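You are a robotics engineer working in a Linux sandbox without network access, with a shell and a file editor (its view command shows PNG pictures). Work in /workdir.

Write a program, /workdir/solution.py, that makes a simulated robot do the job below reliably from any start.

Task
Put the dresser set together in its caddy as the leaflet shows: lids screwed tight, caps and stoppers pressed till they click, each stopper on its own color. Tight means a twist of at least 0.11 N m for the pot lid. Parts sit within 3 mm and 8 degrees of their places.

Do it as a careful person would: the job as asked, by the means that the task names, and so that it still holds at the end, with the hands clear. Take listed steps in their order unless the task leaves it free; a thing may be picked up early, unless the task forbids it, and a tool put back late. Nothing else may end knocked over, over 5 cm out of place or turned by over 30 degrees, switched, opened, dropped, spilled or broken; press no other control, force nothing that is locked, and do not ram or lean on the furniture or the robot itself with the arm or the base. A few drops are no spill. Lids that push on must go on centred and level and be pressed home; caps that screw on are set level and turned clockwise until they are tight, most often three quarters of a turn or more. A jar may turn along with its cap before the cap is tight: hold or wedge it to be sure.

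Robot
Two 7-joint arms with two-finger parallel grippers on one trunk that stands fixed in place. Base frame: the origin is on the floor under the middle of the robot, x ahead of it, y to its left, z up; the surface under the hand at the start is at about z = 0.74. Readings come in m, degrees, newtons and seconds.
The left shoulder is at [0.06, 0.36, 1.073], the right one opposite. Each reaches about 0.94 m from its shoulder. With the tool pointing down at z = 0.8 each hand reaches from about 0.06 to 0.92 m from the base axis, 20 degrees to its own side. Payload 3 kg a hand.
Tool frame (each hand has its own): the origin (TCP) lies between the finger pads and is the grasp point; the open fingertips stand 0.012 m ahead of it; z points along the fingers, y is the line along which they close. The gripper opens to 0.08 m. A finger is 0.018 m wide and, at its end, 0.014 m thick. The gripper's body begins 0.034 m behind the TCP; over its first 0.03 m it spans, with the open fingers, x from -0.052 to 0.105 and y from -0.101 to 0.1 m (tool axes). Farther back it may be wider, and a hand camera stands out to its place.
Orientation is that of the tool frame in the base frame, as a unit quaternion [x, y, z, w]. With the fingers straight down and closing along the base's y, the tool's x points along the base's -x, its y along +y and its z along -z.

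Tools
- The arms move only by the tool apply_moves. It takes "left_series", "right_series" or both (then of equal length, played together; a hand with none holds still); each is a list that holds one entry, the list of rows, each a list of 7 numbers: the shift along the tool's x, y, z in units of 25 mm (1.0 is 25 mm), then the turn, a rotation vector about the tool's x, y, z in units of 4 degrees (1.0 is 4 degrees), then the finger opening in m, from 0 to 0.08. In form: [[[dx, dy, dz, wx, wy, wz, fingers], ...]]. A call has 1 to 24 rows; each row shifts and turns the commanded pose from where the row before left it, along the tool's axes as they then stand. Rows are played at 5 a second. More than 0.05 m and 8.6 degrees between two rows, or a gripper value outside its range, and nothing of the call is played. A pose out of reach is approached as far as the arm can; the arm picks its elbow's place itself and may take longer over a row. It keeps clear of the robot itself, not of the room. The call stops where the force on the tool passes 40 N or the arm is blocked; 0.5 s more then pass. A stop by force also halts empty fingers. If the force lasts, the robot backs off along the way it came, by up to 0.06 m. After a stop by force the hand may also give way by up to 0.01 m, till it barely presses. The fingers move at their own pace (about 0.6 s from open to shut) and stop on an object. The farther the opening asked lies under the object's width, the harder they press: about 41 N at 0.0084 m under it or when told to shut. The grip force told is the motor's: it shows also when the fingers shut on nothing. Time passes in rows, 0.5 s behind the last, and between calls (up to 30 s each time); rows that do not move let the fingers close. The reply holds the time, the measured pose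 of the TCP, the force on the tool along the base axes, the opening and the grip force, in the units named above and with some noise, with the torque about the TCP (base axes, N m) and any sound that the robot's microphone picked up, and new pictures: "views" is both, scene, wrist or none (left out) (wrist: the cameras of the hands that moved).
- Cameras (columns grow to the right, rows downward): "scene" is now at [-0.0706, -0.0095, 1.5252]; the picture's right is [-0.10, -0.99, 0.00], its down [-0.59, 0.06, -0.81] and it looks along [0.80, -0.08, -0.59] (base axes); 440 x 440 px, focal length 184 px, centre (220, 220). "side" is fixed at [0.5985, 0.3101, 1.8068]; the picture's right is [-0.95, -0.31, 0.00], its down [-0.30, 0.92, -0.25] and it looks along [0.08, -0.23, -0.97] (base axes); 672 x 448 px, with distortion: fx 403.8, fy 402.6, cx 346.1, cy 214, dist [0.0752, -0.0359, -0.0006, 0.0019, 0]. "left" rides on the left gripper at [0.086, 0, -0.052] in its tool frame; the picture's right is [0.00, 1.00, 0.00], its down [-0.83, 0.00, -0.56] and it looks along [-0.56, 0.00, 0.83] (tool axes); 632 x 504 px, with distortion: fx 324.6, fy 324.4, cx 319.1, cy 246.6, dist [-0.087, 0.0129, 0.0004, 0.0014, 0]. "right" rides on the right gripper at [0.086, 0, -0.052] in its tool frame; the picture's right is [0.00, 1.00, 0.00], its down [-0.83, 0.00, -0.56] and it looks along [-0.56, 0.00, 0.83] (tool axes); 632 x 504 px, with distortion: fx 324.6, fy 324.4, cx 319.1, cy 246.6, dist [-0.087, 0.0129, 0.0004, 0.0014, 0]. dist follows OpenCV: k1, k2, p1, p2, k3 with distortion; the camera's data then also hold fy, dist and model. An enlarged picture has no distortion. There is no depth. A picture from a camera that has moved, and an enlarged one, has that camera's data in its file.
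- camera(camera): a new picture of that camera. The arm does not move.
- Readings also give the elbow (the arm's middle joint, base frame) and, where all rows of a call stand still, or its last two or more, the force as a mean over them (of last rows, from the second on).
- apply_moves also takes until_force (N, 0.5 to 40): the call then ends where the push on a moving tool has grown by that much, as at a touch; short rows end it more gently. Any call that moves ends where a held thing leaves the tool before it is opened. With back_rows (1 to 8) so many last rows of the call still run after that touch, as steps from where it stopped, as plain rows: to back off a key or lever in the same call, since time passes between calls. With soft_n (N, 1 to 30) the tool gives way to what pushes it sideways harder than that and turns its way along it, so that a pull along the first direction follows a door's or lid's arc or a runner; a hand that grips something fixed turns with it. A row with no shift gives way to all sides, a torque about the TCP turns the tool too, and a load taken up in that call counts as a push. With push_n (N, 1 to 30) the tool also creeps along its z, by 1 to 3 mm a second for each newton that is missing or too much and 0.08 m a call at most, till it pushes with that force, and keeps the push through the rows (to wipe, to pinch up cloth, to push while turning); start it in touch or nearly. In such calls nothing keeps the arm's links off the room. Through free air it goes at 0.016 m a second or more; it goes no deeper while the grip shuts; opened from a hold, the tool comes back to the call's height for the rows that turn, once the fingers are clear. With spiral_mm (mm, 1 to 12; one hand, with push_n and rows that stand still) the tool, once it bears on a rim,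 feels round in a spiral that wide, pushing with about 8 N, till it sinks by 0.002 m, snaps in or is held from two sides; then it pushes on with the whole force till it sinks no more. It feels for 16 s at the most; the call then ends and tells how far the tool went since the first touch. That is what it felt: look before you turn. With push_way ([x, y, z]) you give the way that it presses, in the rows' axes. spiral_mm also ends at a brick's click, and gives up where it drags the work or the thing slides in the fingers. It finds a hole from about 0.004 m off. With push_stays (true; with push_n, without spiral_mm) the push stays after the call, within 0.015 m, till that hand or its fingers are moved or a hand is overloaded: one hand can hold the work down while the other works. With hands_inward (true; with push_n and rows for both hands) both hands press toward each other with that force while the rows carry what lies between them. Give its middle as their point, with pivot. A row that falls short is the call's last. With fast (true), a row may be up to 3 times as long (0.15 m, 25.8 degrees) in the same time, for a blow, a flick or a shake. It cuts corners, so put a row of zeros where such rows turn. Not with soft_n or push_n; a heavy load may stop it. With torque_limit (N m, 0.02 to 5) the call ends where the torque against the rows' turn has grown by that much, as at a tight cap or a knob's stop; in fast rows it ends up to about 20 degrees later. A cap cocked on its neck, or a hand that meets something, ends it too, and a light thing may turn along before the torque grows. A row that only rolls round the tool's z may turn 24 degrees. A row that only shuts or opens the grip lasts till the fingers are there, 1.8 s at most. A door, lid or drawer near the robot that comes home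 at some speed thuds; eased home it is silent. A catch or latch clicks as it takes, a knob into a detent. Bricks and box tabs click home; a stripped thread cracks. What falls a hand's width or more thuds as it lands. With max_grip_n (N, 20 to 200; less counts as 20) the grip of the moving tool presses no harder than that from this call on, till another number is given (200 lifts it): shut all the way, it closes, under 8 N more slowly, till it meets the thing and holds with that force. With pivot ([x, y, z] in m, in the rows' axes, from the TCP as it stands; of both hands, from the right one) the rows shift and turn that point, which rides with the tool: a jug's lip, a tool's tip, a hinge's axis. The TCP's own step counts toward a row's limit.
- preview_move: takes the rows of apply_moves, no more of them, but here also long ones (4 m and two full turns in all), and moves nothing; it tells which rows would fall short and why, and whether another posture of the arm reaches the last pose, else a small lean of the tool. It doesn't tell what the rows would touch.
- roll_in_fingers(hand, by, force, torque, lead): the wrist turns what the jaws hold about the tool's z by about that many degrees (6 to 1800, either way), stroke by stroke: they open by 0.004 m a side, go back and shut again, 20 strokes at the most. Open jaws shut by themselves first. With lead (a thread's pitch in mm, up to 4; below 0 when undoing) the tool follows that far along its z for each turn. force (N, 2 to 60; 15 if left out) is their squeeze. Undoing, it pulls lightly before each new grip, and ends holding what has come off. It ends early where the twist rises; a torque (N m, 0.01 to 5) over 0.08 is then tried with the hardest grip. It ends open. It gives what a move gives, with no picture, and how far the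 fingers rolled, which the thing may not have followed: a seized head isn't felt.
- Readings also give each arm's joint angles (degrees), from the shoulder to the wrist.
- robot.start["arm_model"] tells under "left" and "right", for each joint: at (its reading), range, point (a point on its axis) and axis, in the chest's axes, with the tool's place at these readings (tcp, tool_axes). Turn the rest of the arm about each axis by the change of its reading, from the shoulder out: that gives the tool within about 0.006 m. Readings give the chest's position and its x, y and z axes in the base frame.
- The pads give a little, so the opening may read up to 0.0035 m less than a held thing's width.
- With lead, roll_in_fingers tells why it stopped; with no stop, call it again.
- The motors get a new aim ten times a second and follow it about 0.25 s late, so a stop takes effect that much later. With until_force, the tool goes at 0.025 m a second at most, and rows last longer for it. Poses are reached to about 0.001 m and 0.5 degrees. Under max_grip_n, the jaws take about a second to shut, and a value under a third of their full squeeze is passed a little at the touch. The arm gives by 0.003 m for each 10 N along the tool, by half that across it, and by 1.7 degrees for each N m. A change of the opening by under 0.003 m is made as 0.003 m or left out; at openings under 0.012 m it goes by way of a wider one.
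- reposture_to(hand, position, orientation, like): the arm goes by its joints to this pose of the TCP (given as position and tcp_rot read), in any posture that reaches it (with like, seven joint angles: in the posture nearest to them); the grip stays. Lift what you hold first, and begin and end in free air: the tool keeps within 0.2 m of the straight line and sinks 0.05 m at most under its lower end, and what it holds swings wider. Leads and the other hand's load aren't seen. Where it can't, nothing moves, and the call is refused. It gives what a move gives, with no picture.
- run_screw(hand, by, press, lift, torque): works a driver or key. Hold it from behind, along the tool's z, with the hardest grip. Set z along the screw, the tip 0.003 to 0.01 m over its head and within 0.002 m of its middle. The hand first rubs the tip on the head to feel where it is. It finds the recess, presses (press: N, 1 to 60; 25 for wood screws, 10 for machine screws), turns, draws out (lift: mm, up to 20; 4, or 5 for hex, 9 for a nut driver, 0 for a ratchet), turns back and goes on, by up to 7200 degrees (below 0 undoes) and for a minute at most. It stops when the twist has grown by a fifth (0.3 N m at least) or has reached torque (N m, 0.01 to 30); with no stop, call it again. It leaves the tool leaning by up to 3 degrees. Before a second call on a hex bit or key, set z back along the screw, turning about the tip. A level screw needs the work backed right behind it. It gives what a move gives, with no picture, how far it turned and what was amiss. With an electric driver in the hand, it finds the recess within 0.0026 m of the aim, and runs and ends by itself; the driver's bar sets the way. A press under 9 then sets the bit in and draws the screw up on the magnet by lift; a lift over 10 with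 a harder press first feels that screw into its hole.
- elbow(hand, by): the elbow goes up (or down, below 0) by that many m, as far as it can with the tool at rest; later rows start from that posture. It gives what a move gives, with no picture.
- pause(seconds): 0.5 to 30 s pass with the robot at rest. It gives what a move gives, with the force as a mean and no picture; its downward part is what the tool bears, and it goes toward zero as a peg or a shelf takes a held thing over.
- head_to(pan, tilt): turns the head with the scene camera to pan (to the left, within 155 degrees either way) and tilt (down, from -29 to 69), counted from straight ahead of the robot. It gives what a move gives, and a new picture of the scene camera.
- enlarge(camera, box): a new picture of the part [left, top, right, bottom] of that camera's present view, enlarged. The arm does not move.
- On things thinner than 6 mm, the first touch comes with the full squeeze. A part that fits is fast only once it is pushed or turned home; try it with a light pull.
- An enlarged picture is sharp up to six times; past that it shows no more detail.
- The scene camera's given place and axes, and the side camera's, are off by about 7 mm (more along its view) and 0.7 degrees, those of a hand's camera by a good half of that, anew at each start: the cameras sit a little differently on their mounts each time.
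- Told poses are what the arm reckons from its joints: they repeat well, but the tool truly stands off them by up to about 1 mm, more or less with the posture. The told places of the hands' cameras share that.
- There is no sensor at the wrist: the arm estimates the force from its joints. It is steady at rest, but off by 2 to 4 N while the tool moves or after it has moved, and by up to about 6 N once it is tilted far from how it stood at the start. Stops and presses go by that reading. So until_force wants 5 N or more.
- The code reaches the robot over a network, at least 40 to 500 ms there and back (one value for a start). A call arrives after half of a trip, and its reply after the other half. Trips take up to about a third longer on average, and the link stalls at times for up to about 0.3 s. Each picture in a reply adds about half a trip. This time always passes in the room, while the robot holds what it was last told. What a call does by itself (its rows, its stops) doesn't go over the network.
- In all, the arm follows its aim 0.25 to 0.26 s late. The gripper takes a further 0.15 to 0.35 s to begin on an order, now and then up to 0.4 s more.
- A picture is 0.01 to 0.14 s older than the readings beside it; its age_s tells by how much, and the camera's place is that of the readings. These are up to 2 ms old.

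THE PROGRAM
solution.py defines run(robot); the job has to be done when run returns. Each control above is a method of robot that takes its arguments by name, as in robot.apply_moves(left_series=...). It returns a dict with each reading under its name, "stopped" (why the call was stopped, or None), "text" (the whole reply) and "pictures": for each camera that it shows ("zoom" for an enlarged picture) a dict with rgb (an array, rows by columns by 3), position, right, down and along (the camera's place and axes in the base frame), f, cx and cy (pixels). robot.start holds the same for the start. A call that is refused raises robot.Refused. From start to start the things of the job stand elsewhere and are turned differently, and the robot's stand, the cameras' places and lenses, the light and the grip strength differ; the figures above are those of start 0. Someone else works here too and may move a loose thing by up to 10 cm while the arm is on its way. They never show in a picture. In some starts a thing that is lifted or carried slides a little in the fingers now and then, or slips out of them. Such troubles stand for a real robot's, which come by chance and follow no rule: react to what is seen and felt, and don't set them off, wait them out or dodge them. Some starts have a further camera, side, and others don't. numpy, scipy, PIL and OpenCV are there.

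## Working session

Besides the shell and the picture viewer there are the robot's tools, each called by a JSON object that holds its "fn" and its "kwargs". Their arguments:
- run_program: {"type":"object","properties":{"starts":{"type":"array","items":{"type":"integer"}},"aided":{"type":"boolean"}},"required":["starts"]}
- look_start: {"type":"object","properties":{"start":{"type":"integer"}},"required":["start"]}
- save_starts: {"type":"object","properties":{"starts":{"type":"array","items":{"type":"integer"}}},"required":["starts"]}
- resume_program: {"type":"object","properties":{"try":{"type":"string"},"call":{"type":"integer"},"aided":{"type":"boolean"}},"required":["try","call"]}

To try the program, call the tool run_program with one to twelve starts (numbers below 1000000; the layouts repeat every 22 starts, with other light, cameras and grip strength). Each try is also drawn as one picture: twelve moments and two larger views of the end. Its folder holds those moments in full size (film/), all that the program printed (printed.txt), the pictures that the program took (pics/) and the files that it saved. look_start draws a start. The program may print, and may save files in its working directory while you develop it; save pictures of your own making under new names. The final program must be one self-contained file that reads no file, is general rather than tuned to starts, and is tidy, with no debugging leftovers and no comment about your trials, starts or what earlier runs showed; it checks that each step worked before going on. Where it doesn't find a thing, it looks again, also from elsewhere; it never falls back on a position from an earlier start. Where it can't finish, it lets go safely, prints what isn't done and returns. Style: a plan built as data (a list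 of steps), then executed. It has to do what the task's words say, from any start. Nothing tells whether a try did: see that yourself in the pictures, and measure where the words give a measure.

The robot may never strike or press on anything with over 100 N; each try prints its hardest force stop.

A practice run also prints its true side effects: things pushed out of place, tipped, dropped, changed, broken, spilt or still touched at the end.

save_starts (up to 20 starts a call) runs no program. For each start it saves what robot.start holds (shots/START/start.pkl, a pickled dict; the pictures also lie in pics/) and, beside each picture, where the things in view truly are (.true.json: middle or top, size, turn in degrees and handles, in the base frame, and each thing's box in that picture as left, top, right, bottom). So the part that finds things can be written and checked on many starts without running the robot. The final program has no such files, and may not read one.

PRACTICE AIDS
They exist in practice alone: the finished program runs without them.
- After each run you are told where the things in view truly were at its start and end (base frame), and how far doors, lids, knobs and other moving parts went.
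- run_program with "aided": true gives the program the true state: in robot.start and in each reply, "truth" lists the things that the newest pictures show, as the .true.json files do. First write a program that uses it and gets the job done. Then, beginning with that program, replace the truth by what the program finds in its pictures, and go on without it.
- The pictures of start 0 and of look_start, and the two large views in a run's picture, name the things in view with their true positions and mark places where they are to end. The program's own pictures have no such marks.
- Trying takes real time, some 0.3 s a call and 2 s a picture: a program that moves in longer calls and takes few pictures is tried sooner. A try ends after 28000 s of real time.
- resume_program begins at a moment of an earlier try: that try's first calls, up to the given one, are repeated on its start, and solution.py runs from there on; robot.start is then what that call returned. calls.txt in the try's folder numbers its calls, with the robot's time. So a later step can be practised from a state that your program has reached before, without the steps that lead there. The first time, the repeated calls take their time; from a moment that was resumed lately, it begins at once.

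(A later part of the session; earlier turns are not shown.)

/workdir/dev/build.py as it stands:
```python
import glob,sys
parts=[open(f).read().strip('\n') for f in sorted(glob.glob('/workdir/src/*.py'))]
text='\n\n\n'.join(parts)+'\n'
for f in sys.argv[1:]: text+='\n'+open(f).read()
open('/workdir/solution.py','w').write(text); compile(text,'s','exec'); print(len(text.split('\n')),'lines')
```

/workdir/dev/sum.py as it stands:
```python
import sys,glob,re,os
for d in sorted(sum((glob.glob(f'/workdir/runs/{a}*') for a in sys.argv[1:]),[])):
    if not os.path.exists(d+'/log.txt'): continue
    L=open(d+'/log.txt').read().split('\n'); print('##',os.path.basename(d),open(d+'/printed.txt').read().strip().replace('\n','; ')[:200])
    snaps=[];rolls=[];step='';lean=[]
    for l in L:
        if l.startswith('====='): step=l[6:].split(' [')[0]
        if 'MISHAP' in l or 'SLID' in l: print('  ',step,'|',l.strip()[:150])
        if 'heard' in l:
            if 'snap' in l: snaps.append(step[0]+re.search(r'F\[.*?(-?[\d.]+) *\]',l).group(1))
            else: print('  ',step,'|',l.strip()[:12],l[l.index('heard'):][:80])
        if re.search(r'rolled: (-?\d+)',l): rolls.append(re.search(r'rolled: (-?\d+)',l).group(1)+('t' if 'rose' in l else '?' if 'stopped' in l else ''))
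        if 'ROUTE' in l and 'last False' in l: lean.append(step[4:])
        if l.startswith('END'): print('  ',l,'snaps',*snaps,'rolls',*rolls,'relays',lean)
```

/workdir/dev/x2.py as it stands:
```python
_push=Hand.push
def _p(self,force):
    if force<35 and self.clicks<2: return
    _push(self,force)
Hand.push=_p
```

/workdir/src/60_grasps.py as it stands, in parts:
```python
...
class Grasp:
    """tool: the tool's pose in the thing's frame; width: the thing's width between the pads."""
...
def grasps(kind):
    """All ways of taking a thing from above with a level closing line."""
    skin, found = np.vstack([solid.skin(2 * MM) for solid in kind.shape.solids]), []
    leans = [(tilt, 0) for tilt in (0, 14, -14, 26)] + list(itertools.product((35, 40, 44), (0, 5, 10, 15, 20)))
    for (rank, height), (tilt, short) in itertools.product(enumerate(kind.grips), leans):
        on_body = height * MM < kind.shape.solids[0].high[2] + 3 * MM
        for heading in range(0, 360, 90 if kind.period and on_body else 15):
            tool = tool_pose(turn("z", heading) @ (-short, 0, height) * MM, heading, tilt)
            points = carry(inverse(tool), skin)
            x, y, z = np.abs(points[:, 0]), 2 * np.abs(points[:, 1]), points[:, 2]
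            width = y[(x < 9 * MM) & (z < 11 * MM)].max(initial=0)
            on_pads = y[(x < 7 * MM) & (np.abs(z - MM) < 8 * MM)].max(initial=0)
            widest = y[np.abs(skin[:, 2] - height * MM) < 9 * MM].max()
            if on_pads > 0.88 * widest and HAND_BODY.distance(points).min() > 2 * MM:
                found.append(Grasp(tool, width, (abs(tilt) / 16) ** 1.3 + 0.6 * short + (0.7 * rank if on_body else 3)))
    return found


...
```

{"fn": "run_program", "kwargs": {"starts": [4]}}

```text
start 4: the program ran to its end; ended at 630 s after 208 calls; force stops 0; side effects: none; picture: runs/015_start4/film.png
truly, at the start (base frame, m): dresser caddy middle [0.732, -0.02, 0.764], turned -110.0 degrees; scent bottle middle [0.78, 0.278, 0.775], turned -82.0 degrees; scent bottle middle [0.936, 0.279, 0.775], turned -92.0 degrees; scent bottle middle [0.914, 0.165, 0.775], turned -128.0 degrees; cream pot middle [0.696, 0.178, 0.76], turned -109.0 degrees; open lipstick middle [0.653, -0.266, 0.773], turned -72.0 degrees; cream pot middle [0.604, 0.305, 0.76], turned -68.0 degrees; open lipstick middle [0.667, -0.307, 0.773], turned -72.0 degrees; bottle stopper middle [0.633, -0.395, 0.765], turned -72.0 degrees; bottle stopper middle [0.601, -0.3, 0.765], turned -72.0 degrees; bottle stopper middle [0.617, -0.347, 0.765], turned -72.0 degrees; pot lid middle [0.893, -0.242, 0.748], turned -72.0 degrees; lipstick cap middle [0.681, -0.349, 0.763], turned -72.0 degrees; pot lid middle [0.813, -0.251, 0.748], turned -77.0 degrees; lipstick cap middle [0.695, -0.391, 0.763], turned -72.0 degrees; stopper board middle [0.645, -0.338, 0.748], turned -72.0 degrees
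truly, at the end (base frame, m): dresser caddy middle [0.725, -0.02, 0.764], turned -117.0 degrees; scent bottle middle [0.792, 0.041, 0.783], turned -27.0 degrees; scent bottle middle [0.755, -0.035, 0.783], turned 1.0 degrees; scent bottle middle [0.716, -0.111, 0.783], turned -117.0 degrees; cream pot middle [0.734, 0.078, 0.768], turned -117.0 degrees; open lipstick middle [0.653, -0.266, 0.773], turned -72.0 degrees; cream pot middle [0.651, -0.086, 0.768], turned -115.0 degrees; open lipstick middle [0.667, -0.307, 0.773], turned -72.0 degrees; bottle stopper middle [0.633, -0.395, 0.765], turned -72.0 degrees; bottle stopper middle [0.601, -0.3, 0.765], turned -72.0 degrees; bottle stopper middle [0.617, -0.347, 0.765], turned -72.0 degrees; pot lid middle [0.651, -0.086, 0.787], turned 68.0 degrees; lipstick cap middle [0.681, -0.349, 0.763], turned -72.0 degrees; pot lid middle [0.734, 0.078, 0.787], turned 75.0 degrees; lipstick cap middle [0.695, -0.391, 0.763], turned -72.0 degrees; stopper board middle [0.645, -0.338, 0.748], turned -72.0 degrees
```

```bash
cd /workdir && python dev/sum.py 015 | cut -c1-200; grep -n "ROUTE\|held\|LOWERED\|=====\|rolled\|follow caddy" runs/015_start4/log.txt | cut -c1-200 | sed -n 1,110p
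```

```text
## 015_start4 
   set left lid | MISHAP [59] v29 the fingers didn't close on the left lid
   set left lid | MISHAP [62] v30 the left lid isn't where it was
   END 208 calls 78 views t 630.0 snaps rolls 517t 15t 6t 493t 10t 2t relays ['left lid', 'right lid', 'green bottle', 'blue bottle', 'pink bottle']
20:===== set left pot [23] t=84.3
21:  ROUTE left pot left cost 4.6 h 28 w 44.0 pick (696.7,180.7,768.0|161.1,180.0) place (730.7,79.9,776.0|159.6,180.0) last True 0.2s
36:      held d=[ 0.13  0.18 -0.22] rot=[-0.07  0.18  0.09] -> (729.9,80.6,787.8|-20.6,0.4) seen 0.88 edges 0.91 paint 0.32 
37:      follow caddy d=[-0.46 -0.5   0.42] -> (731.8,-19.4,740.4|-110.5,0.0) seen 0.44 edges 1.00 paint 0.77
41:      held d=[ 0.03  0.18 -0.17] rot=[-0.09  0.14  0.03] -> (730.4,78.7,768.4|-20.6,0.1) seen 0.88 edges 0.96 paint 0.39 
42:      follow caddy d=[ 0.26  0.44 -0.46] -> (732.1,-19.0,740.0|-110.5,0.0) seen 0.39 edges 0.86 paint 0.71
46:      held d=[ 0.04  0.19 -0.18] rot=[-0.08  0.12  0.03] -> (730.1,80.1,767.9|-20.6,0.1) seen 0.88 edges 0.95 paint 0.16 
47:      follow caddy d=[-0.23 -0.04  0.01] -> (731.8,-19.0,740.0|-110.5,0.0) seen 0.38 edges 0.91 paint 0.76
49:  LOWERED left pot d=[0.67 0.5  0.02] F=[-0.5  1.2  1. ] touch
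54:      follow caddy d=[ 0.3   0.03 -0.02] -> (732.2,-19.0,739.9|-110.5,0.0) seen 0.59 edges 1.00 paint 0.78
56:===== set right pot [38] t=111.5
57:  ROUTE right pot left cost 5.7 h 28 w 44.0 pick (604.5,306.1,768.0|-158.1,180.0) place (666.2,-92.5,775.9|159.5,180.0) last True 0.1s
70:      held d=[ 0.18  0.16 -0.21] rot=[0.05 0.17 0.02] -> (667.5,-92.0,786.3|-20.1,0.5) seen 0.88 edges 0.96 paint 0.56 
71:      follow caddy d=[ 0.34 -0.22  0.73] -> (732.5,-19.2,740.7|-110.6,0.0) seen 0.42 edges 0.97 paint 0.71
75:      held d=[ 0.14  0.17 -0.18] rot=[ 0.01  0.16 -0.  ] -> (666.8,-92.6,768.7|-20.5,0.2) seen 0.87 edges 0.97 paint 0.31 
76:      follow caddy d=[-0.23  0.42 -0.47] -> (732.3,-18.8,740.2|-110.7,0.0) seen 0.35 edges 0.88 paint 0.64
80:      held d=[ 0.13  0.17 -0.18] rot=[ 0.02  0.17 -0.01] -> (665.9,-92.2,767.6|-21.0,0.4) seen 0.87 edges 0.97 paint 0.27 
81:      follow caddy d=[-0.1  -0.24 -0.31] -> (732.2,-19.0,739.9|-110.7,0.0) seen 0.35 edges 0.88 paint 0.63
83:  LOWERED right pot d=[ 0.19 -0.47  0.18] F=[-0.3  0.8  4.1] NO TOUCH
88:      follow caddy d=[ 0.1  -0.02  0.18] -> (732.3,-19.1,740.1|-110.6,0.0) seen 0.56 edges 0.98 paint 0.75
90:===== set left lid [53] t=140.1
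91:  ROUTE left lid right cost 21.0 h 18 w 40.6 pick (814.6,-271.0,758.0|90.0,145.0) place (605.2,36.7,758.0|105.0,145.0) last False 5.2s
102:    [59] t=162.5 right (814.0,-271.8,758.8|89.9,144.9) F[-2.1  1.1 -0.6] T[-0.5 -2.6 -2. ]e-1 g28.8/0.0 j7 78.5 ['stopped in row 1 (right hand): the held thing left the tool; the commanded pose is
106:===== set left lid [61] t=165.5
107:  ROUTE left lid right cost 3.4 h 18 w 42.9 pick (813.8,-251.4,758.0|150.0,166.0) place (730.9,79.7,801.1|174.4,166.0) last True 0.5s
116:===== set left lid [64] t=172.9
117:  ROUTE left lid right cost 3.9 h 18 w 42.9 pick (812.5,-201.6,758.0|-105.0,166.0) place (730.9,79.7,801.1|-110.6,166.0) last True 0.5s
131:      held d=[ 0.19 -0.15 -1.04] rot=[ 0.01 -1.44 -0.  ] -> (729.9,79.5,813.8|-5.1,1.4) seen 0.75 edges 0.96 paint 0.58 
132:      follow caddy d=[ 1.21 -0.6   0.22] -> (733.5,-19.7,740.3|-110.4,0.0) seen 0.31 edges 0.96 paint 0.78
137:      held d=[ 0.13 -0.15 -1.01] rot=[ 0.02 -1.49 -0.  ] -> (731.5,80.0,792.9|-5.6,0.3) seen 0.75 edges 0.94 paint 0.44 
138:      follow caddy d=[-0.11 -0.43  0.2 ] -> (733.4,-20.1,740.5|-110.3,0.0) seen 0.30 edges 0.98 paint 0.73
141:  LOWERED left lid d=[ 0.43 -0.11  1.07] F=[-0.5 -0.9 -0.1] touch
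146:      follow caddy d=[ 0.36  0.3  -0.06] -> (733.7,-19.8,740.4|-110.4,0.0) seen 0.31 edges 0.95 paint 0.80
149:===== screw left lid [77] t=199.3
153:      follow caddy d=[-1.48  1.08 -0.77] -> (732.2,-18.7,739.7|-110.5,0.0) seen 0.72 edges 0.90 paint 0.75
159:      follow caddy d=[ 0.11 -0.38  0.25] -> (732.4,-19.1,739.9|-110.5,0.0) seen 0.50 edges 1.00 paint 0.65
164:    [84] t=261.0 left (730.6,79.6,793.1|21.3,179.6) F[0.7 0.5 0. ] T[-1.3 -0.3  1.2]e-1 g63.6/0.1 j7 -118.6 ['fingers rolled: 517.0', 'strokes: 5', 'stopped: the twist at the wrist rose to the tor
165:    [85] t=275.1 left (731.1,79.3,793.4|4.9,179.5) F[1.8 0.2 0.7] T[-1.4  0.3  1. ]e-1 g63.6/0.1 j7 -134.0 ['fingers rolled: 15.0', 'strokes: 2', 'stopped: the twist at the wrist rose to the torqu
166:    [86] t=289.0 left (731.2,79.3,793.9|-2.7,179.7) F[ 0.7  2.5 -0.6] T[-3.5 -0.7  0.2]e-1 g63.6/0.0 j7 -141.3 ['fingers rolled: 6.0', 'strokes: 2', 'stopped: the twist at the wrist rose to the to
170:      follow caddy d=[-8.24  0.18  0.04] -> (724.1,-18.9,740.0|-115.5,0.0) seen 0.61 edges 0.81 paint 0.16
173:===== set right lid [88] t=291.6
174:  ROUTE right lid right cost 21.2 h 18 w 40.8 pick (876.6,-232.6,758.0|-30.0,145.0) place (796.0,-356.0,758.0|-90.0,145.0) last False 3.8s
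189:      held d=[ 0.31 -0.08 -0.22] rot=[-0.04 -0.04 -0.03] -> (795.1,-375.5,766.3|-59.9,0.1) seen 0.95 edges 0.89 paint 0.65 
193:      held d=[ 0.22 -0.08 -0.13] rot=[-0.05 -0.01 -0.03] -> (796.0,-375.6,744.5|-60.3,0.0) seen 0.94 edges 0.93 paint 0.69 
195:  LOWERED right lid d=[ 0.9  -0.22  0.04] F=[-2.6  1.2  3.9] NO TOUCH
198:  ROUTE right lid right cost 1.5 h 16 w 42.9 pick (796.0,-376.0,756.5|-120.0,180.0) place (652.0,-86.4,799.5|-100.5,180.0) last True 0.3s
211:      held d=[ 0.35 -0.16 -0.41] rot=[ 0.   -0.77  0.  ] -> (652.4,-85.8,814.8|-40.5,1.0) seen 0.75 edges 0.96 paint 0.70 
212:      follow caddy d=[ 0.42 -0.48 -0.02] -> (724.5,-19.4,739.9|-115.4,0.0) seen 0.54 edges 0.91 paint 0.83
217:      held d=[ 0.31 -0.13 -0.38] rot=[-0.02 -0.81  0.  ] -> (653.1,-87.2,792.5|-40.6,0.1) seen 0.76 edges 0.94 paint 0.75 
218:      follow caddy d=[ 0.23 -0.2   0.07] -> (724.8,-19.6,740.0|-115.4,0.0) seen 0.55 edges 0.88 paint 0.84
221:  LOWERED right lid d=[ 0.14 -0.21  0.38] F=[-1.   0.2 -0.1] touch
226:      follow caddy d=[ 0.05  0.13 -0.18] -> (724.8,-19.5,739.8|-115.4,0.0) seen 0.68 edges 0.96 paint 0.87
229:===== screw right lid [115] t=353.5
233:      follow caddy d=[-0.63  1.44  0.24] -> (724.2,-18.0,740.1|-115.5,0.0) seen 0.55 edges 0.89 paint 0.86
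239:      follow caddy d=[-0.   -0.81 -0.09] -> (724.2,-18.8,740.0|-115.6,0.0) seen 0.42 edges 0.94 paint 0.82
244:    [122] t=414.5 left (651.6,-86.4,794.7|0.6,179.0) F[2.  2.2 1.1] T[-4.   0.2 -0.4]e-1 g63.6/0.0 j7 -124.1 ['fingers rolled: 493.0', 'strokes: 5', 'stopped: the twist at the wrist rose to the to
245:    [123] t=428.5 left (651.6,-86.6,794.7|-13.3,179.1) F[0.5 1.4 1.4] T[-2.1 -1.2  0.7]e-1 g63.6/0.1 j7 -137.4 ['fingers rolled: 10.0', 'strokes: 2', 'stopped: the twist at the wrist rose to the t
246:    [124] t=441.8 left (652.0,-86.3,794.9|-18.8,179.0) F[0.3 3.1 1.1] T[-4.4 -0.7  0.2]e-1 g63.3/0.0 j7 -142.8 ['fingers rolled: 2.0', 'strokes: 2', 'stopped: the twist at the wrist rose to the to
250:      follow caddy d=[ 1.11 -1.   -0.08] -> (725.3,-19.8,739.9|-116.7,0.0) seen 0.49 edges 0.98 paint 0.79
253:===== set green bottle [126] t=444.4
254:  ROUTE green bottle left cost 14.3 h 72 w 19.0 pick (905.6,165.6,812.0|7.6,145.0) place (608.9,88.9,812.0|45.0,145.0) last False 0.5s
268:      held d=[-0.33 -0.28 -0.43] rot=[ 0.29 -0.13  0.2 ] -> (614.7,97.3,765.7|89.6,0.6) seen 0.70 edges 0.72 paint 0.21 
272:      held d=[ 0.11 -0.33 -0.66] rot=[0.37 0.03 0.12] -> (616.2,97.0,745.3|90.2,0.3) seen 0.71 edges 0.90 paint 0.20 
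274:  LOWERED green bottle d=[ 0.22 -0.28  0.53] F=[1.1 2.3 0.6] touch
277:  ROUTE green bottle right cost 0.3 h 45 w 50.0 pick (616.0,96.0,785.0|180.0,180.0) place (716.6,-110.6,792.9|153.3,180.0) last True 0.0s
291:      held d=[-0.44 -0.19  0.6 ] rot=[0.03 0.03 0.04] -> (717.5,-111.1,788.0|63.5,0.2) seen 0.66 edges 0.97 paint 0.30 
292:      follow caddy d=[ 0.06 -1.73 -0.74] -> (725.4,-21.6,739.2|-116.7,0.0) seen 0.36 edges 0.99 paint 0.87
296:      held d=[-0.43 -0.17  0.66] rot=[-0.01  0.11 -0.14] -> (716.6,-111.8,766.7|63.3,0.2) seen 0.66 edges 0.98 paint 0.27 
297:      follow caddy d=[ 0.19  0.27 -0.07] -> (725.6,-21.3,739.1|-116.7,0.0) seen 0.28 edges 0.99 paint 0.87
299:  LOWERED green bottle d=[-0.09  0.04  0.65] F=[ 0.6 -0.3 -0.5] touch
304:      follow caddy d=[0.19 0.07 0.02] -> (725.8,-21.2,739.1|-116.7,0.0) seen 0.36 edges 1.00 paint 0.90
306:===== set blue bottle [152] t=501.9
307:  ROUTE blue bottle left cost 19.0 h 44 w 38.8 pick (915.6,279.9,784.0|0.0,145.0) place (601.9,85.9,784.0|45.0,145.0) last False 0.6s
323:      held d=[ 0.65  0.25 -0.72] rot=[-0.05 -0.07 -0.04] -> (615.7,100.4,766.0|45.0,0.3) seen 1.00 edges 0.83 paint 0.35 
327:      held d=[ 0.54 -0.06 -0.65] rot=[ 0.34 -0.18  0.24] -> (615.8,100.6,744.9|45.0,0.7) seen 1.00 edges 0.83 paint 0.32 
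329:  LOWERED blue bottle d=[ 0.03 -0.49  0.68] F=[ 1.9  1.  -1.4] touch
332:  ROUTE blue bottle right cost 0.4 h 44 w 41.8 pick (616.0,100.0,784.0|-90.0,180.0) place (755.2,-36.1,791.1|-41.7,180.0) last True 0.1s
346:      held d=[-0.23 -0.08  0.54] rot=[-0.1  -0.19 -0.  ] -> (755.7,-36.0,786.4|93.2,0.4) seen 0.63 edges 0.96 paint 0.56 
347:      follow caddy d=[-0.21  0.26 -0.22] -> (725.5,-21.0,738.9|-116.7,0.0) seen 0.42 edges 0.78 paint 0.44
351:      held d=[-0.26 -0.08  0.58] rot=[-0.14 -0.17 -0.  ] -> (754.5,-36.2,766.6|93.6,0.2) seen 0.63 edges 0.89 paint 0.55 
352:      follow caddy d=[-0.41  0.05  0.11] -> (725.1,-20.9,739.0|-116.6,0.0) seen 0.33 edges 0.92 paint 0.51
354:  LOWERED blue bottle d=[0.24 0.15 0.53] F=[-0.5 -1.5  0.3] touch
359:      follow caddy d=[ 0.21  0.42 -0.36] -> (725.3,-20.5,738.6|-116.6,0.0) seen 0.62 edges 0.91 paint 0.41
361:===== set pink bottle [180] t=568.0
362:  ROUTE pink bottle left cost 11.8 h 72 w 19.0 pick (778.9,269.8,812.0|82.7,145.0) place (780.0,382.0,812.0|90.0,145.0) last False 0.3s
376:      held d=[-0.    0.26  0.19] rot=[-0.1  -0.65 -0.28] -> (779.9,391.6,764.5|15.4,0.6) seen 0.74 edges 0.65 paint 0.24 
380:      held d=[-0.3   0.32  0.45] rot=[-0.1  -0.57 -0.31] -> (780.3,392.0,745.5|15.4,0.2) seen 0.74 edges 0.77 paint 0.28 
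382:  LOWERED pink bottle d=[ 0.01  0.22 -0.48] F=[1.7 1.9 0.4] touch
385:  ROUTE pink bottle left cost 1.6 h 45 w 38.0 pick (780.0,392.0,785.0|105.0,166.0) place (792.9,40.7,791.6|153.4,166.0) last True 0.0s
398:      held d=[-0.27  0.15  0.1 ] rot=[ 0.04  0.16 -0.01] -> (794.1,41.1,787.1|63.2,0.2) seen 0.92 edges 0.92 paint 0.66 
399:      follow caddy d=[-0.98  0.92  1.07] -> (724.4,-19.6,739.7|-116.9,0.0) seen 0.24 edges 0.95 paint 0.79
403:      held d=[-0.2   0.16 -0.03] rot=[ 0.03 -0.03 -0.04] -> (792.6,41.0,768.4|63.3,0.3) seen 0.92 edges 0.87 paint 0.34 
404:      follow caddy unseen
406:  LOWERED pink bottle d=[-0.67 -0.11  0.47] F=[-0.4  0.9  0. ] touch
411:      follow caddy d=[ 0.36 -0.19 -0.42] -> (724.7,-19.8,739.3|-116.7,0.0) seen 0.20 edges 0.91 paint 0.78
```

```bash
cd /workdir && python - <<'E'
def sub(f,a,b):
    s=open(f).read(); assert s.count(a)==1,(f,a,s.count(a)); open(f,'w').write(s.replace(a,b))
sub('src/60_grasps.py','''                found.append(Grasp(tool, width, (abs(tilt) / 16) ** 1.3 + 0.6 * short + (0.7 * rank if on_body else 3)))
''','''                cost = (abs(tilt) / 16) ** 1.3 + 0.5 * short + (short / 10) ** 4 + (0.7 * rank if on_body else 3)
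                found.append(Grasp(tool, width, cost))
''')
E
rm dev/x2.py; python dev/build.py dev/hooks.py
```

```text
1648 lines
```

{"fn": "run_program", "kwargs": {"starts": [11,12,13,14,15,16,17,18,19,20,21]}}

```text
start 11: the program ran to its end; ended at 839 s after 323 calls; force stops 0; side effects: none; picture: runs/016_start11/film.png
truly, at the start (base frame, m): dresser caddy middle [0.773, -0.048, 0.764], turned -84.0 degrees; scent bottle middle [0.782, 0.296, 0.775], turned -59.0 degrees; scent bottle middle [0.745, 0.402, 0.775], turned -79.0 degrees; scent bottle middle [0.888, 0.234, 0.775], turned -88.0 degrees; cream pot middle [0.71, 0.264, 0.76], turned -94.0 degrees; open lipstick middle [0.634, -0.178, 0.773], turned -90.0 degrees; cream pot middle [0.612, 0.225, 0.76], turned -99.0 degrees; open lipstick middle [0.634, -0.222, 0.773], turned -90.0 degrees; bottle stopper middle [0.575, -0.294, 0.765], turned -90.0 degrees; bottle stopper middle [0.574, -0.194, 0.765], turned -90.0 degrees; bottle stopper middle [0.574, -0.244, 0.765], turned -90.0 degrees; pot lid middle [0.817, -0.267, 0.748], turned -110.0 degrees; lipstick cap middle [0.635, -0.266, 0.763], turned -90.0 degrees; pot lid middle [0.752, -0.354, 0.748], turned -74.0 degrees; lipstick cap middle [0.635, -0.31, 0.763], turned -90.0 degrees; stopper board middle [0.604, -0.244, 0.748], turned -90.0 degrees
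truly, at the end (base frame, m): dresser caddy middle [0.779, -0.05, 0.764], turned -87.0 degrees; scent bottle middle [0.807, 0.036, 0.783], turned -87.0 degrees; scent bottle middle [0.813, -0.048, 0.783], turned -166.0 degrees; scent bottle middle [0.817, -0.134, 0.783], turned -87.0 degrees; cream pot middle [0.738, 0.04, 0.768], turned -86.0 degrees; open lipstick middle [0.742, -0.03, 0.777], turned -100.0 degrees; cream pot middle [0.747, -0.144, 0.768], turned -86.0 degrees; open lipstick middle [0.744, -0.074, 0.777], turned -73.0 degrees; bottle stopper middle [0.807, 0.036, 0.828], turned -6.0 degrees; bottle stopper middle [0.813, -0.048, 0.828], turned -12.0 degrees; bottle stopper middle [0.817, -0.134, 0.828], turned -13.0 degrees; pot lid middle [0.738, 0.04, 0.787], turned 89.0 degrees; lipstick cap middle [0.742, -0.03, 0.795], turned -54.0 degrees; pot lid middle [0.747, -0.144, 0.787], turned 126.0 degrees; lipstick cap middle [0.744, -0.074, 0.795], turned 18.0 degrees; stopper board middle [0.604, -0.244, 0.748], turned -90.0 degrees

start 12: the program ran to its end; ended at 660 s after 220 calls; force stops 0; side effects: none; picture: runs/016_start12/film.png
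truly, at the start (base frame, m): dresser caddy middle [0.783, -0.038, 0.764], turned -80.0 degrees; scent bottle middle [0.764, 0.333, 0.775], turned -109.0 degrees; scent bottle middle [0.945, 0.323, 0.775], turned -108.0 degrees; scent bottle middle [0.925, 0.11, 0.775], turned -110.0 degrees; cream pot middle [0.771, 0.206, 0.76], turned -63.0 degrees; open lipstick middle [0.719, -0.257, 0.773], turned -93.0 degrees; cream pot middle [0.605, 0.272, 0.76], turned -80.0 degrees; open lipstick middle [0.717, -0.3, 0.773], turned -93.0 degrees; bottle stopper middle [0.653, -0.369, 0.765], turned -93.0 degrees; bottle stopper middle [0.659, -0.269, 0.765], turned -93.0 degrees; bottle stopper middle [0.656, -0.319, 0.765], turned -93.0 degrees; pot lid middle [0.889, -0.263, 0.748], turned -91.0 degrees; lipstick cap middle [0.714, -0.344, 0.763], turned -93.0 degrees; pot lid middle [0.829, -0.39, 0.748], turned -84.0 degrees; lipstick cap middle [0.712, -0.388, 0.763], turned -93.0 degrees; stopper board middle [0.686, -0.321, 0.748], turned -93.0 degrees
truly, at the end (base frame, m): dresser caddy middle [0.79, -0.032, 0.764], turned -83.0 degrees; scent bottle middle [0.838, 0.165, 0.775], turned -170.0 degrees; scent bottle middle [0.823, -0.029, 0.783], turned -116.0 degrees; scent bottle middle [0.832, -0.113, 0.783], turned -83.0 degrees; cream pot middle [0.744, 0.055, 0.768], turned -84.0 degrees; open lipstick middle [0.719, -0.257, 0.773], turned -93.0 degrees; cream pot middle [0.765, -0.128, 0.768], turned 6.0 degrees; open lipstick middle [0.717, -0.3, 0.773], turned -93.0 degrees; bottle stopper middle [0.653, -0.369, 0.765], turned -93.0 degrees; bottle stopper middle [0.659, -0.269, 0.765], turned -93.0 degrees; bottle stopper middle [0.656, -0.319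, 0.765], turned -93.0 degrees; pot lid middle [0.765, -0.128, 0.787], turned 50.0 degrees; lipstick cap middle [0.714, -0.344, 0.763], turned -93.0 degrees; pot lid middle [0.744, 0.055, 0.787], turned 117.0 degrees; lipstick cap middle [0.712, -0.388, 0.763], turned -93.0 degrees; stopper board middle [0.686, -0.321, 0.748], turned -93.0 degrees
Stopped: the caddy isn't where it was
Not done: set the pink bottle
Not done: set the green stopper
Not done: press the green stopper
Not done: set the blue stopper
Not done: press the blue stopper
Not done: set the pink stopper
Not done: press the pink stopper
Not done: set the left lipstick
Not done: set the right lipstick
Not done: set the left cap
Not done: press the left cap
Not done: set the right cap
Not done: press the right cap

start 13: the program ran to its end; ended at 870 s after 317 calls; force stops 0; side effects: none; picture: runs/016_start13/film.png
truly, at the start (base frame, m): dresser caddy middle [0.789, -0.038, 0.764], turned -100.0 degrees; scent bottle middle [0.768, 0.315, 0.775], turned -103.0 degrees; scent bottle middle [0.914, 0.361, 0.775], turned -98.0 degrees; scent bottle middle [0.828, 0.216, 0.775], turned -109.0 degrees; cream pot middle [0.585, 0.172, 0.76], turned -76.0 degrees; open lipstick middle [0.697, -0.236, 0.773], turned -75.0 degrees; cream pot middle [0.577, 0.311, 0.76], turned -81.0 degrees; open lipstick middle [0.709, -0.279, 0.773], turned -75.0 degrees; bottle stopper middle [0.669, -0.364, 0.765], turned -75.0 degrees; bottle stopper middle [0.643, -0.267, 0.765], turned -75.0 degrees; bottle stopper middle [0.656, -0.316, 0.765], turned -75.0 degrees; pot lid middle [0.886, -0.256, 0.748], turned -56.0 degrees; lipstick cap middle [0.72, -0.321, 0.763], turned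 -75.0 degrees; pot lid middle [0.836, -0.337, 0.748], turned -84.0 degrees; lipstick cap middle [0.732, -0.364, 0.763], turned -75.0 degrees
truly, at the end (base frame, m): dresser caddy middle [0.788, -0.038, 0.764], turned -100.0 degrees; scent bottle middle [0.836, 0.04, 0.783], turned 171.0 degrees; scent bottle middle [0.822, -0.044, 0.783], turned -122.0 degrees; scent bottle middle [0.806, -0.127, 0.783], turned -100.0 degrees; cream pot middle [0.737, -0.122, 0.768], turned -100.0 degrees; open lipstick middle [0.757, -0.01, 0.777], turned -114.0 degrees; cream pot middle [0.769, 0.059, 0.768], turned -100.0 degrees; open lipstick middle [0.749, -0.053, 0.777], turned -70.0 degrees; bottle stopper middle [0.836, 0.04, 0.828], turned 6.0 degrees; bottle stopper middle [0.822, -0.044, 0.828], turned -129.0 degrees; bottle stopper middle [0.806, -0.127, 0.828], turned -57.0 degrees; pot lid middle [0.769, 0.059, 0.787], turned 130.0 degrees; lipstick cap middle [0.757, -0.01, 0.795], turned -39.0 degrees; pot lid middle [0.737, -0.122, 0.787], turned 117.0 degrees; lipstick cap middle [0.749, -0.053, 0.795], turned 34.0 degrees; stopper board middle [0.685, -0.308, 0.748], turned -75.0 degrees

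start 14: the program ran to its end; ended at 455 s after 129 calls; force stops 0; side effects: none; picture: runs/016_start14/film.png
truly, at the start (base frame, m): dresser caddy middle [0.746, -0.009, 0.764], turned -118.0 degrees; scent bottle middle [0.77, 0.22, 0.775], turned -118.0 degrees; scent bottle middle [0.712, 0.411, 0.775], turned -51.0 degrees; scent bottle middle [0.865, 0.212, 0.775], turned -102.0 degrees; cream pot middle [0.598, 0.198, 0.76], turned -100.0 degrees; open lipstick middle [0.684, -0.27, 0.773], turned -100.0 degrees; cream pot middle [0.687, 0.251, 0.76], turned -70.0 degrees; open lipstick middle [0.676, -0.313, 0.773], turned -100.0 degrees; bottle stopper middle [0.604, -0.373, 0.765], turned -100.0 degrees; bottle stopper middle [0.622, -0.275, 0.765], turned -100.0 degrees; bottle stopper middle [0.613, -0.324, 0.765], turned -100.0 degrees; pot lid middle [0.759, -0.213, 0.748], turned -126.0 degrees; lipstick cap middle [0.668, -0.356, 0.763], turned -100.0 degrees; pot lid middle [0.919, -0.353, 0.748], turned -112.0 degrees; lipstick cap middle [0.66, -0.4, 0.763], turned -100.0 degrees; stopper board middle [0.642, -0.329, 0.748], turned -100.0 degrees
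truly, at the end (base frame, m): dresser caddy middle [0.746, -0.009, 0.764], turned -118.0 degrees; scent bottle middle [0.77, 0.22, 0.775], turned -118.0 degrees; scent bottle middle [0.712, 0.411, 0.775], turned -51.0 degrees; scent bottle middle [0.865, 0.212, 0.775], turned -102.0 degrees; cream pot middle [0.598, 0.198, 0.76], turned -100.0 degrees; open lipstick middle [0.684, -0.27, 0.773], turned -100.0 degrees; cream pot middle [0.687, 0.251, 0.76], turned -70.0 degrees; open lipstick middle [0.676, -0.313, 0.773], turned -100.0 degrees; bottle stopper middle [0.604, -0.373, 0.765], turned -100.0 degrees; bottle stopper middle [0.622, -0.275, 0.765], turned -100.0 degrees; bottle stopper middle [0.613, -0.324, 0.765], turned -100.0 degrees; pot lid middle [0.759, -0.213, 0.748], turned -126.0 degrees; lipstick cap middle [0.668, -0.356, 0.763], turned -100.0 degrees; pot lid middle [0.919, -0.353, 0.748], turned -112.0 degrees; lipstick cap middle [0.66, -0.4, 0.763], turned -100.0 degrees; stopper board middle [0.642, -0.329, 0.748], turned -100.0 degrees
Stopped: the blue bottle is nowhere to be seen
Not done: set the left pot
Not done: set the right pot
Not done: set the left lid
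Not done: screw the left lid
Not done: set the right lid
Not done: screw the right lid
Not done: set the green bottle
Not done: set the blue bottle
Not done: set the pink bottle
Not done: set the green stopper
Not done: press the green stopper
Not done: set the blue stopper
Not done: press the blue stopper
Not done: set the pink stopper
Not done: press the pink stopper
Not done: set the left lipstick
Not done: set the right lipstick
Not done: set the left cap
Not done: press the left cap
Not done: set the right cap
Not done: press the right cap

start 15: the program ran to its end; ended at 804 s after 319 calls; force stops 0; side effects: none; picture: runs/016_start15/film.png
truly, at the start (base frame, m): dresser caddy middle [0.774, 0.015, 0.764], turned -106.0 degrees; scent bottle middle [0.751, 0.312, 0.775], turned -121.0 degrees; scent bottle middle [0.859, 0.409, 0.775], turned -90.0 degrees; scent bottle middle [0.945, 0.206, 0.775], turned -95.0 degrees; cream pot middle [0.616, 0.222, 0.76], turned -102.0 degrees; open lipstick middle [0.744, -0.202, 0.773], turned -98.0 degrees; cream pot middle [0.658, 0.313, 0.76], turned -88.0 degrees; open lipstick middle [0.738, -0.245, 0.773], turned -98.0 degrees; bottle stopper middle [0.668, -0.308, 0.765], turned -98.0 degrees; bottle stopper middle [0.682, -0.209, 0.765], turned -98.0 degrees; bottle stopper middle [0.675, -0.258, 0.765], turned -98.0 degrees; pot lid middle [0.888, -0.182, 0.748], turned -60.0 degrees; lipstick cap middle [0.731, -0.289, 0.763], turned -98.0 degrees; pot lid middle [0.819, -0.343, 0.748], turned -91.0 degrees; lipstick cap middle [0.725, -0.332, 0.763], turned -98.0 degrees; stopper board middle [0.705, -0.263, 0.748], turned -98.0 degrees
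truly, at the end (base frame, m): dresser caddy middle [0.779, 0.011, 0.764], turned -109.0 degrees; scent bottle middle [0.839, 0.081, 0.783], turned 161.0 degrees; scent bottle middle [0.81, 0.0, 0.783], turned -169.0 degrees; scent bottle middle [0.783, -0.079, 0.783], turned -110.0 degrees; cream pot middle [0.715, -0.064, 0.768], turned -110.0 degrees; open lipstick middle [0.752, 0.044, 0.777], turned -65.0 degrees; cream pot middle [0.775, 0.11, 0.768], turned -109.0 degrees; open lipstick middle [0.738, 0.003, 0.777], turned -96.0 degrees; bottle stopper middle [0.839, 0.081, 0.828], turned -6.0 degrees; bottle stopper middle [0.81, 0.0, 0.828], turned -34.0 degrees; bottle stopper middle [0.783, -0.079, 0.828], turned -80.0 degrees; pot lid middle [0.775, 0.11, 0.787], turned 146.0 degrees; lipstick cap middle [0.752, 0.044, 0.795], turned -62.0 degrees; pot lid middle [0.715, -0.064, 0.787], turned 113.0 degrees; lipstick cap middle [0.738, 0.003, 0.795], turned -83.0 degrees

start 16: the program ran to its end; ended at 890 s after 319 calls; force stops 0; side effects: none; picture: runs/016_start16/film.png
truly, at the start (base frame, m): dresser caddy middle [0.764, 0.026, 0.764], turned -90.0 degrees; scent bottle middle [0.777, 0.338, 0.775], turned -69.0 degrees; scent bottle middle [0.936, 0.39, 0.775], turned -56.0 degrees; scent bottle middle [0.902, 0.224, 0.775], turned -61.0 degrees; cream pot middle [0.588, 0.21, 0.76], turned -102.0 degrees; open lipstick middle [0.674, -0.217, 0.773], turned -64.0 degrees; cream pot middle [0.774, 0.239, 0.76], turned -57.0 degrees; open lipstick middle [0.693, -0.257, 0.773], turned -64.0 degrees; bottle stopper middle [0.67, -0.348, 0.765], turned -64.0 degrees; bottle stopper middle [0.627, -0.258,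 0.765], turned -64.0 degrees; bottle stopper middle [0.649, -0.303, 0.765], turned -64.0 degrees; pot lid middle [0.803, -0.27, 0.748], turned -95.0 degrees; lipstick cap middle [0.712, -0.297, 0.763], turned -64.0 degrees; pot lid middle [0.854, -0.34, 0.748], turned -82.0 degrees; lipstick cap middle [0.731, -0.336, 0.763], turned -64.0 degrees; stopper board middle [0.676, -0.29, 0.748], turned -64.0 degrees
truly, at the end (base frame, m): dresser caddy middle [0.761, 0.025, 0.764], turned -93.0 degrees; scent bottle middle [0.798, 0.107, 0.783], turned -93.0 degrees; scent bottle middle [0.795, 0.023, 0.783], turned -40.0 degrees; scent bottle middle [0.79, -0.061, 0.783], turned -93.0 degrees; cream pot middle [0.721, -0.065, 0.768], turned -91.0 degrees; open lipstick middle [0.726, 0.048, 0.777], turned -49.0 degrees; cream pot middle [0.729, 0.118, 0.768], turned -93.0 degrees; open lipstick middle [0.724, 0.004, 0.777], turned -48.0 degrees; bottle stopper middle [0.798, 0.107, 0.828], turned -19.0 degrees; bottle stopper middle [0.795, 0.023, 0.828], turned -121.0 degrees; bottle stopper middle [0.79, -0.061, 0.828], turned -18.0 degrees; pot lid middle [0.729, 0.118, 0.787], turned 158.0 degrees; lipstick cap middle [0.726, 0.048, 0.795], turned -34.0 degrees; pot lid middle [0.721, -0.065, 0.787], turned 127.0 degrees; lipstick cap middle [0.724, 0.004, 0.795], turned -18.0 degrees; stopper board middle [0.676, -0.29, 0.748], turned -64.0 degrees

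start 17: the program ran to its end; ended at 966 s after 302 calls; force stops 0; side effects: none; picture: runs/016_start17/film.png
truly, at the start (base frame, m): dresser caddy middle [0.777, -0.047, 0.764], turned -104.0 degrees; scent bottle middle [0.883, 0.328, 0.775], turned -70.0 degrees; scent bottle middle [0.927, 0.258, 0.775], turned -115.0 degrees; scent bottle middle [0.769, 0.154, 0.775], turned -114.0 degrees; cream pot middle [0.635, 0.262, 0.76], turned -117.0 degrees; open lipstick middle [0.652, -0.249, 0.773], turned -97.0 degrees; cream pot middle [0.793, 0.383, 0.76], turned -130.0 degrees; open lipstick middle [0.647, -0.292, 0.773], turned -97.0 degrees; bottle stopper middle [0.579, -0.357, 0.765], turned -97.0 degrees; bottle stopper middle [0.59, -0.258, 0.765], turned -97.0 degrees; bottle stopper middle [0.584, -0.307, 0.765], turned -97.0 degrees; pot lid middle [0.721, -0.263, 0.748], turned -101.0 degrees; lipstick cap middle [0.641, -0.336, 0.763], turned -97.0 degrees; pot lid middle [0.834, -0.361, 0.748], turned -76.0 degrees; lipstick cap middle [0.636, -0.38, 0.763], turned -97.0 degrees; stopper board middle [0.614, -0.311, 0.748], turned -97.0 degrees
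truly, at the end (base frame, m): dresser caddy middle [0.777, -0.047, 0.764], turned -104.0 degrees; scent bottle middle [0.791, 0.237, 0.759], turned -125.0 degrees; scent bottle middle [0.809, -0.055, 0.783], turned -126.0 degrees; scent bottle middle [0.788, -0.137, 0.783], turned -104.0 degrees; cream pot middle [0.72, -0.128, 0.768], turned 166.0 degrees; open lipstick middle [0.652, -0.249, 0.773], turned -97.0 degrees; cream pot middle [0.765, 0.051, 0.768], turned -13.0 degrees; open lipstick middle [0.647, -0.292, 0.773], turned -97.0 degrees; bottle stopper middle [0.579, -0.357, 0.765], turned -97.0 degrees; bottle stopper middle [0.59, -0.258, 0.765], turned -97.0 degrees; bottle stopper middle [0.584, -0.307, 0.765], turned -97.0 degrees; pot lid middle [0.72, -0.128, 0.787], turned 97.0 degrees; lipstick cap middle [0.641, -0.336, 0.763], turned -97.0 degrees; pot lid middle [0.765, 0.051, 0.787], turned 122.0 degrees; lipstick cap middle [0.636, -0.38, 0.763], turned -97.0 degrees; stopper board middle [0.614, -0.311, 0.748], turned -97.0 degrees
Stopped: the pink bottle is nowhere to be seen
Not done: set the pink bottle
Not done: set the green stopper
Not done: press the green stopper
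Not done: set the blue stopper
Not done: press the blue stopper
Not done: set the pink stopper
Not done: press the pink stopper
Not done: set the left lipstick
Not done: set the right lipstick
Not done: set the left cap
Not done: press the left cap
Not done: set the right cap
Not done: press the right cap

start 18: the program ran to its end; ended at 808 s after 325 calls; force stops 0; side effects: none; picture: runs/016_start18/film.png
truly, at the start (base frame, m): dresser caddy middle [0.756, -0.042, 0.764], turned -80.0 degrees; scent bottle middle [0.869, 0.217, 0.775], turned -79.0 degrees; scent bottle middle [0.883, 0.331, 0.775], turned -86.0 degrees; scent bottle middle [0.754, 0.185, 0.775], turned -117.0 degrees; cream pot middle [0.677, 0.177, 0.76], turned -105.0 degrees; open lipstick middle [0.733, -0.253, 0.773], turned -80.0 degrees; cream pot middle [0.709, 0.282, 0.76], turned -109.0 degrees; open lipstick middle [0.741, -0.296, 0.773], turned -80.0 degrees; bottle stopper middle [0.694, -0.377, 0.765], turned -80.0 degrees; bottle stopper middle [0.677, -0.278, 0.765], turned -80.0 degrees; bottle stopper middle [0.685, -0.328, 0.765], turned -80.0 degrees; pot lid middle [0.865, -0.24, 0.748], turned -102.0 degrees; lipstick cap middle [0.748, -0.339, 0.763], turned -80.0 degrees; pot lid middle [0.828, -0.358, 0.748], turned -109.0 degrees; lipstick cap middle [0.756, -0.383, 0.763], turned -80.0 degrees; stopper board middle [0.715, -0.323, 0.748], turned -80.0 degrees
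truly, at the end (base frame, m): dresser caddy middle [0.756, -0.042, 0.764], turned -81.0 degrees; scent bottle middle [0.775, 0.047, 0.783], turned -81.0 degrees; scent bottle middle [0.789, -0.037, 0.783], turned -121.0 degrees; scent bottle middle [0.802, -0.12, 0.783], turned -81.0 degrees; cream pot middle [0.705, 0.043, 0.768], turned -81.0 degrees; open lipstick middle [0.717, -0.026, 0.777], turned -95.0 degrees; cream pot middle [0.735, -0.139, 0.768], turned -170.0 degrees; open lipstick middle [0.724, -0.069, 0.777], turned -66.0 degrees; bottle stopper middle [0.775, 0.047, 0.828], turned -142.0 degrees; bottle stopper middle [0.789, -0.037, 0.828], turned -50.0 degrees; bottle stopper middle [0.802, -0.12, 0.828], turned -64.0 degrees; pot lid middle [0.705, 0.043, 0.787], turned 103.0 degrees; lipstick cap middle [0.717, -0.026, 0.795], turned -50.0 degrees; pot lid middle [0.735, -0.139, 0.787], turned 97.0 degrees; lipstick cap middle [0.724, -0.069, 0.795], turned 9.0 degrees; stopper board middle [0.715, -0.323, 0.748], turned -80.0 degrees

start 19: the program ran to its end; ended at 882 s after 313 calls; force stops 0; side effects: none; picture: runs/016_start19/film.png
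truly, at the start (base frame, m): dresser caddy middle [0.768, -0.036, 0.764], turned -67.0 degrees; scent bottle middle [0.882, 0.33, 0.775], turned -95.0 degrees; scent bottle middle [0.875, 0.42, 0.775], turned -100.0 degrees; scent bottle middle [0.877, 0.191, 0.775], turned -76.0 degrees; cream pot middle [0.8, 0.176, 0.76], turned -124.0 degrees; open lipstick middle [0.675, -0.253, 0.773], turned -62.0 degrees; cream pot middle [0.754, 0.301, 0.76], turned -128.0 degrees; open lipstick middle [0.696, -0.292, 0.773], turned -62.0 degrees; bottle stopper middle [0.676, -0.383, 0.765], turned -62.0 degrees; bottle stopper middle [0.63, -0.294, 0.765], turned -62.0 degrees; bottle stopper middle [0.653, -0.339, 0.765], turned -62.0 degrees; pot lid middle [0.817, -0.247, 0.748], turned -115.0 degrees; lipstick cap middle [0.716, -0.331, 0.763], turned -62.0 degrees; pot lid middle [0.811, -0.376, 0.748], turned -102.0 degrees; lipstick cap middle [0.737, -0.37, 0.763], turned -62.0 degrees; stopper board middle [0.679, -0.325, 0.748], turned -62.0 degrees
truly, at the end (base frame, m): dresser caddy middle [0.768, -0.036, 0.764], turned -68.0 degrees; scent bottle middle [0.766, 0.055, 0.783], turned -67.0 degrees; scent bottle middle [0.799, -0.023, 0.783], turned -137.0 degrees; scent bottle middle [0.831, -0.102, 0.783], turned -68.0 degrees; cream pot middle [0.7, 0.035, 0.768], turned -157.0 degrees; open lipstick middle [0.727, -0.029, 0.777], turned -38.0 degrees; cream pot middle [0.77, -0.135, 0.768], turned -159.0 degrees; open lipstick middle [0.744, -0.07, 0.777], turned -54.0 degrees; bottle stopper middle [0.766, 0.055, 0.828], turned 82.0 degrees; bottle stopper middle [0.799, -0.023, 0.828], turned -98.0 degrees; bottle stopper middle [0.831, -0.102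, 0.828], turned 21.0 degrees; pot lid middle [0.7, 0.035, 0.787], turned 88.0 degrees; lipstick cap middle [0.727, -0.029, 0.795], turned -21.0 degrees; pot lid middle [0.77, -0.135, 0.787], turned 100.0 degrees; lipstick cap middle [0.744, -0.07, 0.795], turned 66.0 degrees; stopper board middle [0.679, -0.325, 0.748], turned -62.0 degrees

start 20: the program ran to its end; ended at 1125 s after 376 calls; force stops 0; side effects: none; picture: runs/016_start20/film.png
truly, at the start (base frame, m): dresser caddy middle [0.759, -0.022, 0.764], turned -77.0 degrees; scent bottle middle [0.803, 0.257, 0.775], turned -84.0 degrees; scent bottle middle [0.745, 0.423, 0.775], turned -126.0 degrees; scent bottle middle [0.785, 0.172, 0.775], turned -94.0 degrees; cream pot middle [0.612, 0.115, 0.76], turned -77.0 degrees; open lipstick middle [0.723, -0.298, 0.773], turned -78.0 degrees; cream pot middle [0.647, 0.355, 0.76], turned -122.0 degrees; open lipstick middle [0.732, -0.341, 0.773], turned -78.0 degrees; bottle stopper middle [0.689, -0.424, 0.765], turned -78.0 degrees; bottle stopper middle [0.668, -0.326, 0.765], turned -78.0 degrees; bottle stopper middle [0.678, -0.375, 0.765], turned -78.0 degrees; pot lid middle [0.881, -0.275, 0.748], turned -119.0 degrees; lipstick cap middle [0.742, -0.384, 0.763], turned -78.0 degrees; pot lid middle [0.842, -0.378, 0.748], turned -71.0 degrees; lipstick cap middle [0.751, -0.427, 0.763], turned -78.0 degrees; stopper board middle [0.708, -0.369, 0.748], turned -78.0 degrees
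truly, at the end (base frame, m): dresser caddy middle [0.76, -0.022, 0.764], turned -77.0 degrees; scent bottle middle [0.773, 0.068, 0.783], turned -77.0 degrees; scent bottle middle [0.792, -0.014, 0.783], turned 157.0 degrees; scent bottle middle [0.81, -0.098, 0.783], turned -77.0 degrees; cream pot middle [0.704, 0.059, 0.768], turned -79.0 degrees; open lipstick middle [0.692, -0.157, 0.75], turned -156.0 degrees; cream pot middle [0.745, -0.12, 0.768], turned -76.0 degrees; open lipstick middle [0.732, -0.341, 0.773], turned -78.0 degrees; bottle stopper middle [0.773, 0.068, 0.828], turned -3.0 degrees; bottle stopper middle [0.792, -0.014, 0.828], turned -92.0 degrees; bottle stopper middle [0.81, -0.098, 0.828], turned -3.0 degrees; pot lid middle [0.704, 0.059, 0.787], turned 71.0 degrees; lipstick cap middle [0.742, -0.384, 0.763], turned -78.0 degrees; pot lid middle [0.745, -0.12, 0.787], turned 108.0 degrees; lipstick cap middle [0.751, -0.427, 0.763], turned -78.0 degrees; stopper board middle [0.708, -0.369, 0.748], turned -78.0 degrees
Stopped: the left lipstick is nowhere to be seen
Not done: set the left lipstick
Not done: set the right lipstick
Not done: set the left cap
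Not done: press the left cap
Not done: set the right cap
Not done: press the right cap

start 21: the program ran to its end; ended at 822 s after 324 calls; force stops 0; side effects: none; picture: runs/016_start21/film.png
truly, at the start (base frame, m): dresser caddy middle [0.741, 0.007, 0.764], turned -82.0 degrees; scent bottle middle [0.855, 0.301, 0.775], turned -107.0 degrees; scent bottle middle [0.846, 0.41, 0.775], turned -73.0 degrees; scent bottle middle [0.788, 0.227, 0.775], turned -124.0 degrees; cream pot middle [0.619, 0.251, 0.76], turned -65.0 degrees; open lipstick middle [0.754, -0.274, 0.773], turned -116.0 degrees; cream pot middle [0.706, 0.223, 0.76], turned -84.0 degrees; open lipstick middle [0.735, -0.314, 0.773], turned -116.0 degrees; bottle stopper middle [0.649, -0.352, 0.765], turned -116.0 degrees; bottle stopper middle [0.693, -0.262, 0.765], turned -116.0 degrees; bottle stopper middle [0.671, -0.307, 0.765], turned -116.0 degrees; pot lid middle [0.853, -0.186, 0.748], turned -99.0 degrees; lipstick cap middle [0.715, -0.353, 0.763], turned -116.0 degrees; pot lid middle [0.916, -0.265, 0.748], turned -85.0 degrees; lipstick cap middle [0.696, -0.393, 0.763], turned -116.0 degrees; stopper board middle [0.698, -0.32, 0.748], turned -116.0 degrees
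truly, at the end (base frame, m): dresser caddy middle [0.741, 0.007, 0.764], turned -82.0 degrees; scent bottle middle [0.762, 0.095, 0.783], turned -82.0 degrees; scent bottle middle [0.773, 0.011, 0.783], turned -50.0 degrees; scent bottle middle [0.786, -0.073, 0.783], turned -82.0 degrees; cream pot middle [0.718, -0.089, 0.768], turned -173.0 degrees; open lipstick middle [0.703, 0.024, 0.777], turned -113.0 degrees; cream pot middle [0.693, 0.093, 0.768], turned -83.0 degrees; open lipstick middle [0.709, -0.02, 0.777], turned -68.0 degrees; bottle stopper middle [0.762, 0.095, 0.828], turned 9.0 degrees; bottle stopper middle [0.773, 0.011, 0.828], turned -36.0 degrees; bottle stopper middle [0.786, -0.073, 0.828], turned -96.0 degrees; pot lid middle [0.693, 0.093, 0.787], turned 103.0 degrees; lipstick cap middle [0.703, 0.024, 0.795], turned -54.0 degrees; pot lid middle [0.718, -0.089, 0.787], turned 72.0 degrees; lipstick cap middle [0.709, -0.02, 0.795], turned 22.0 degrees; stopper board middle [0.698, -0.32, 0.748], turned -116.0 degrees
```

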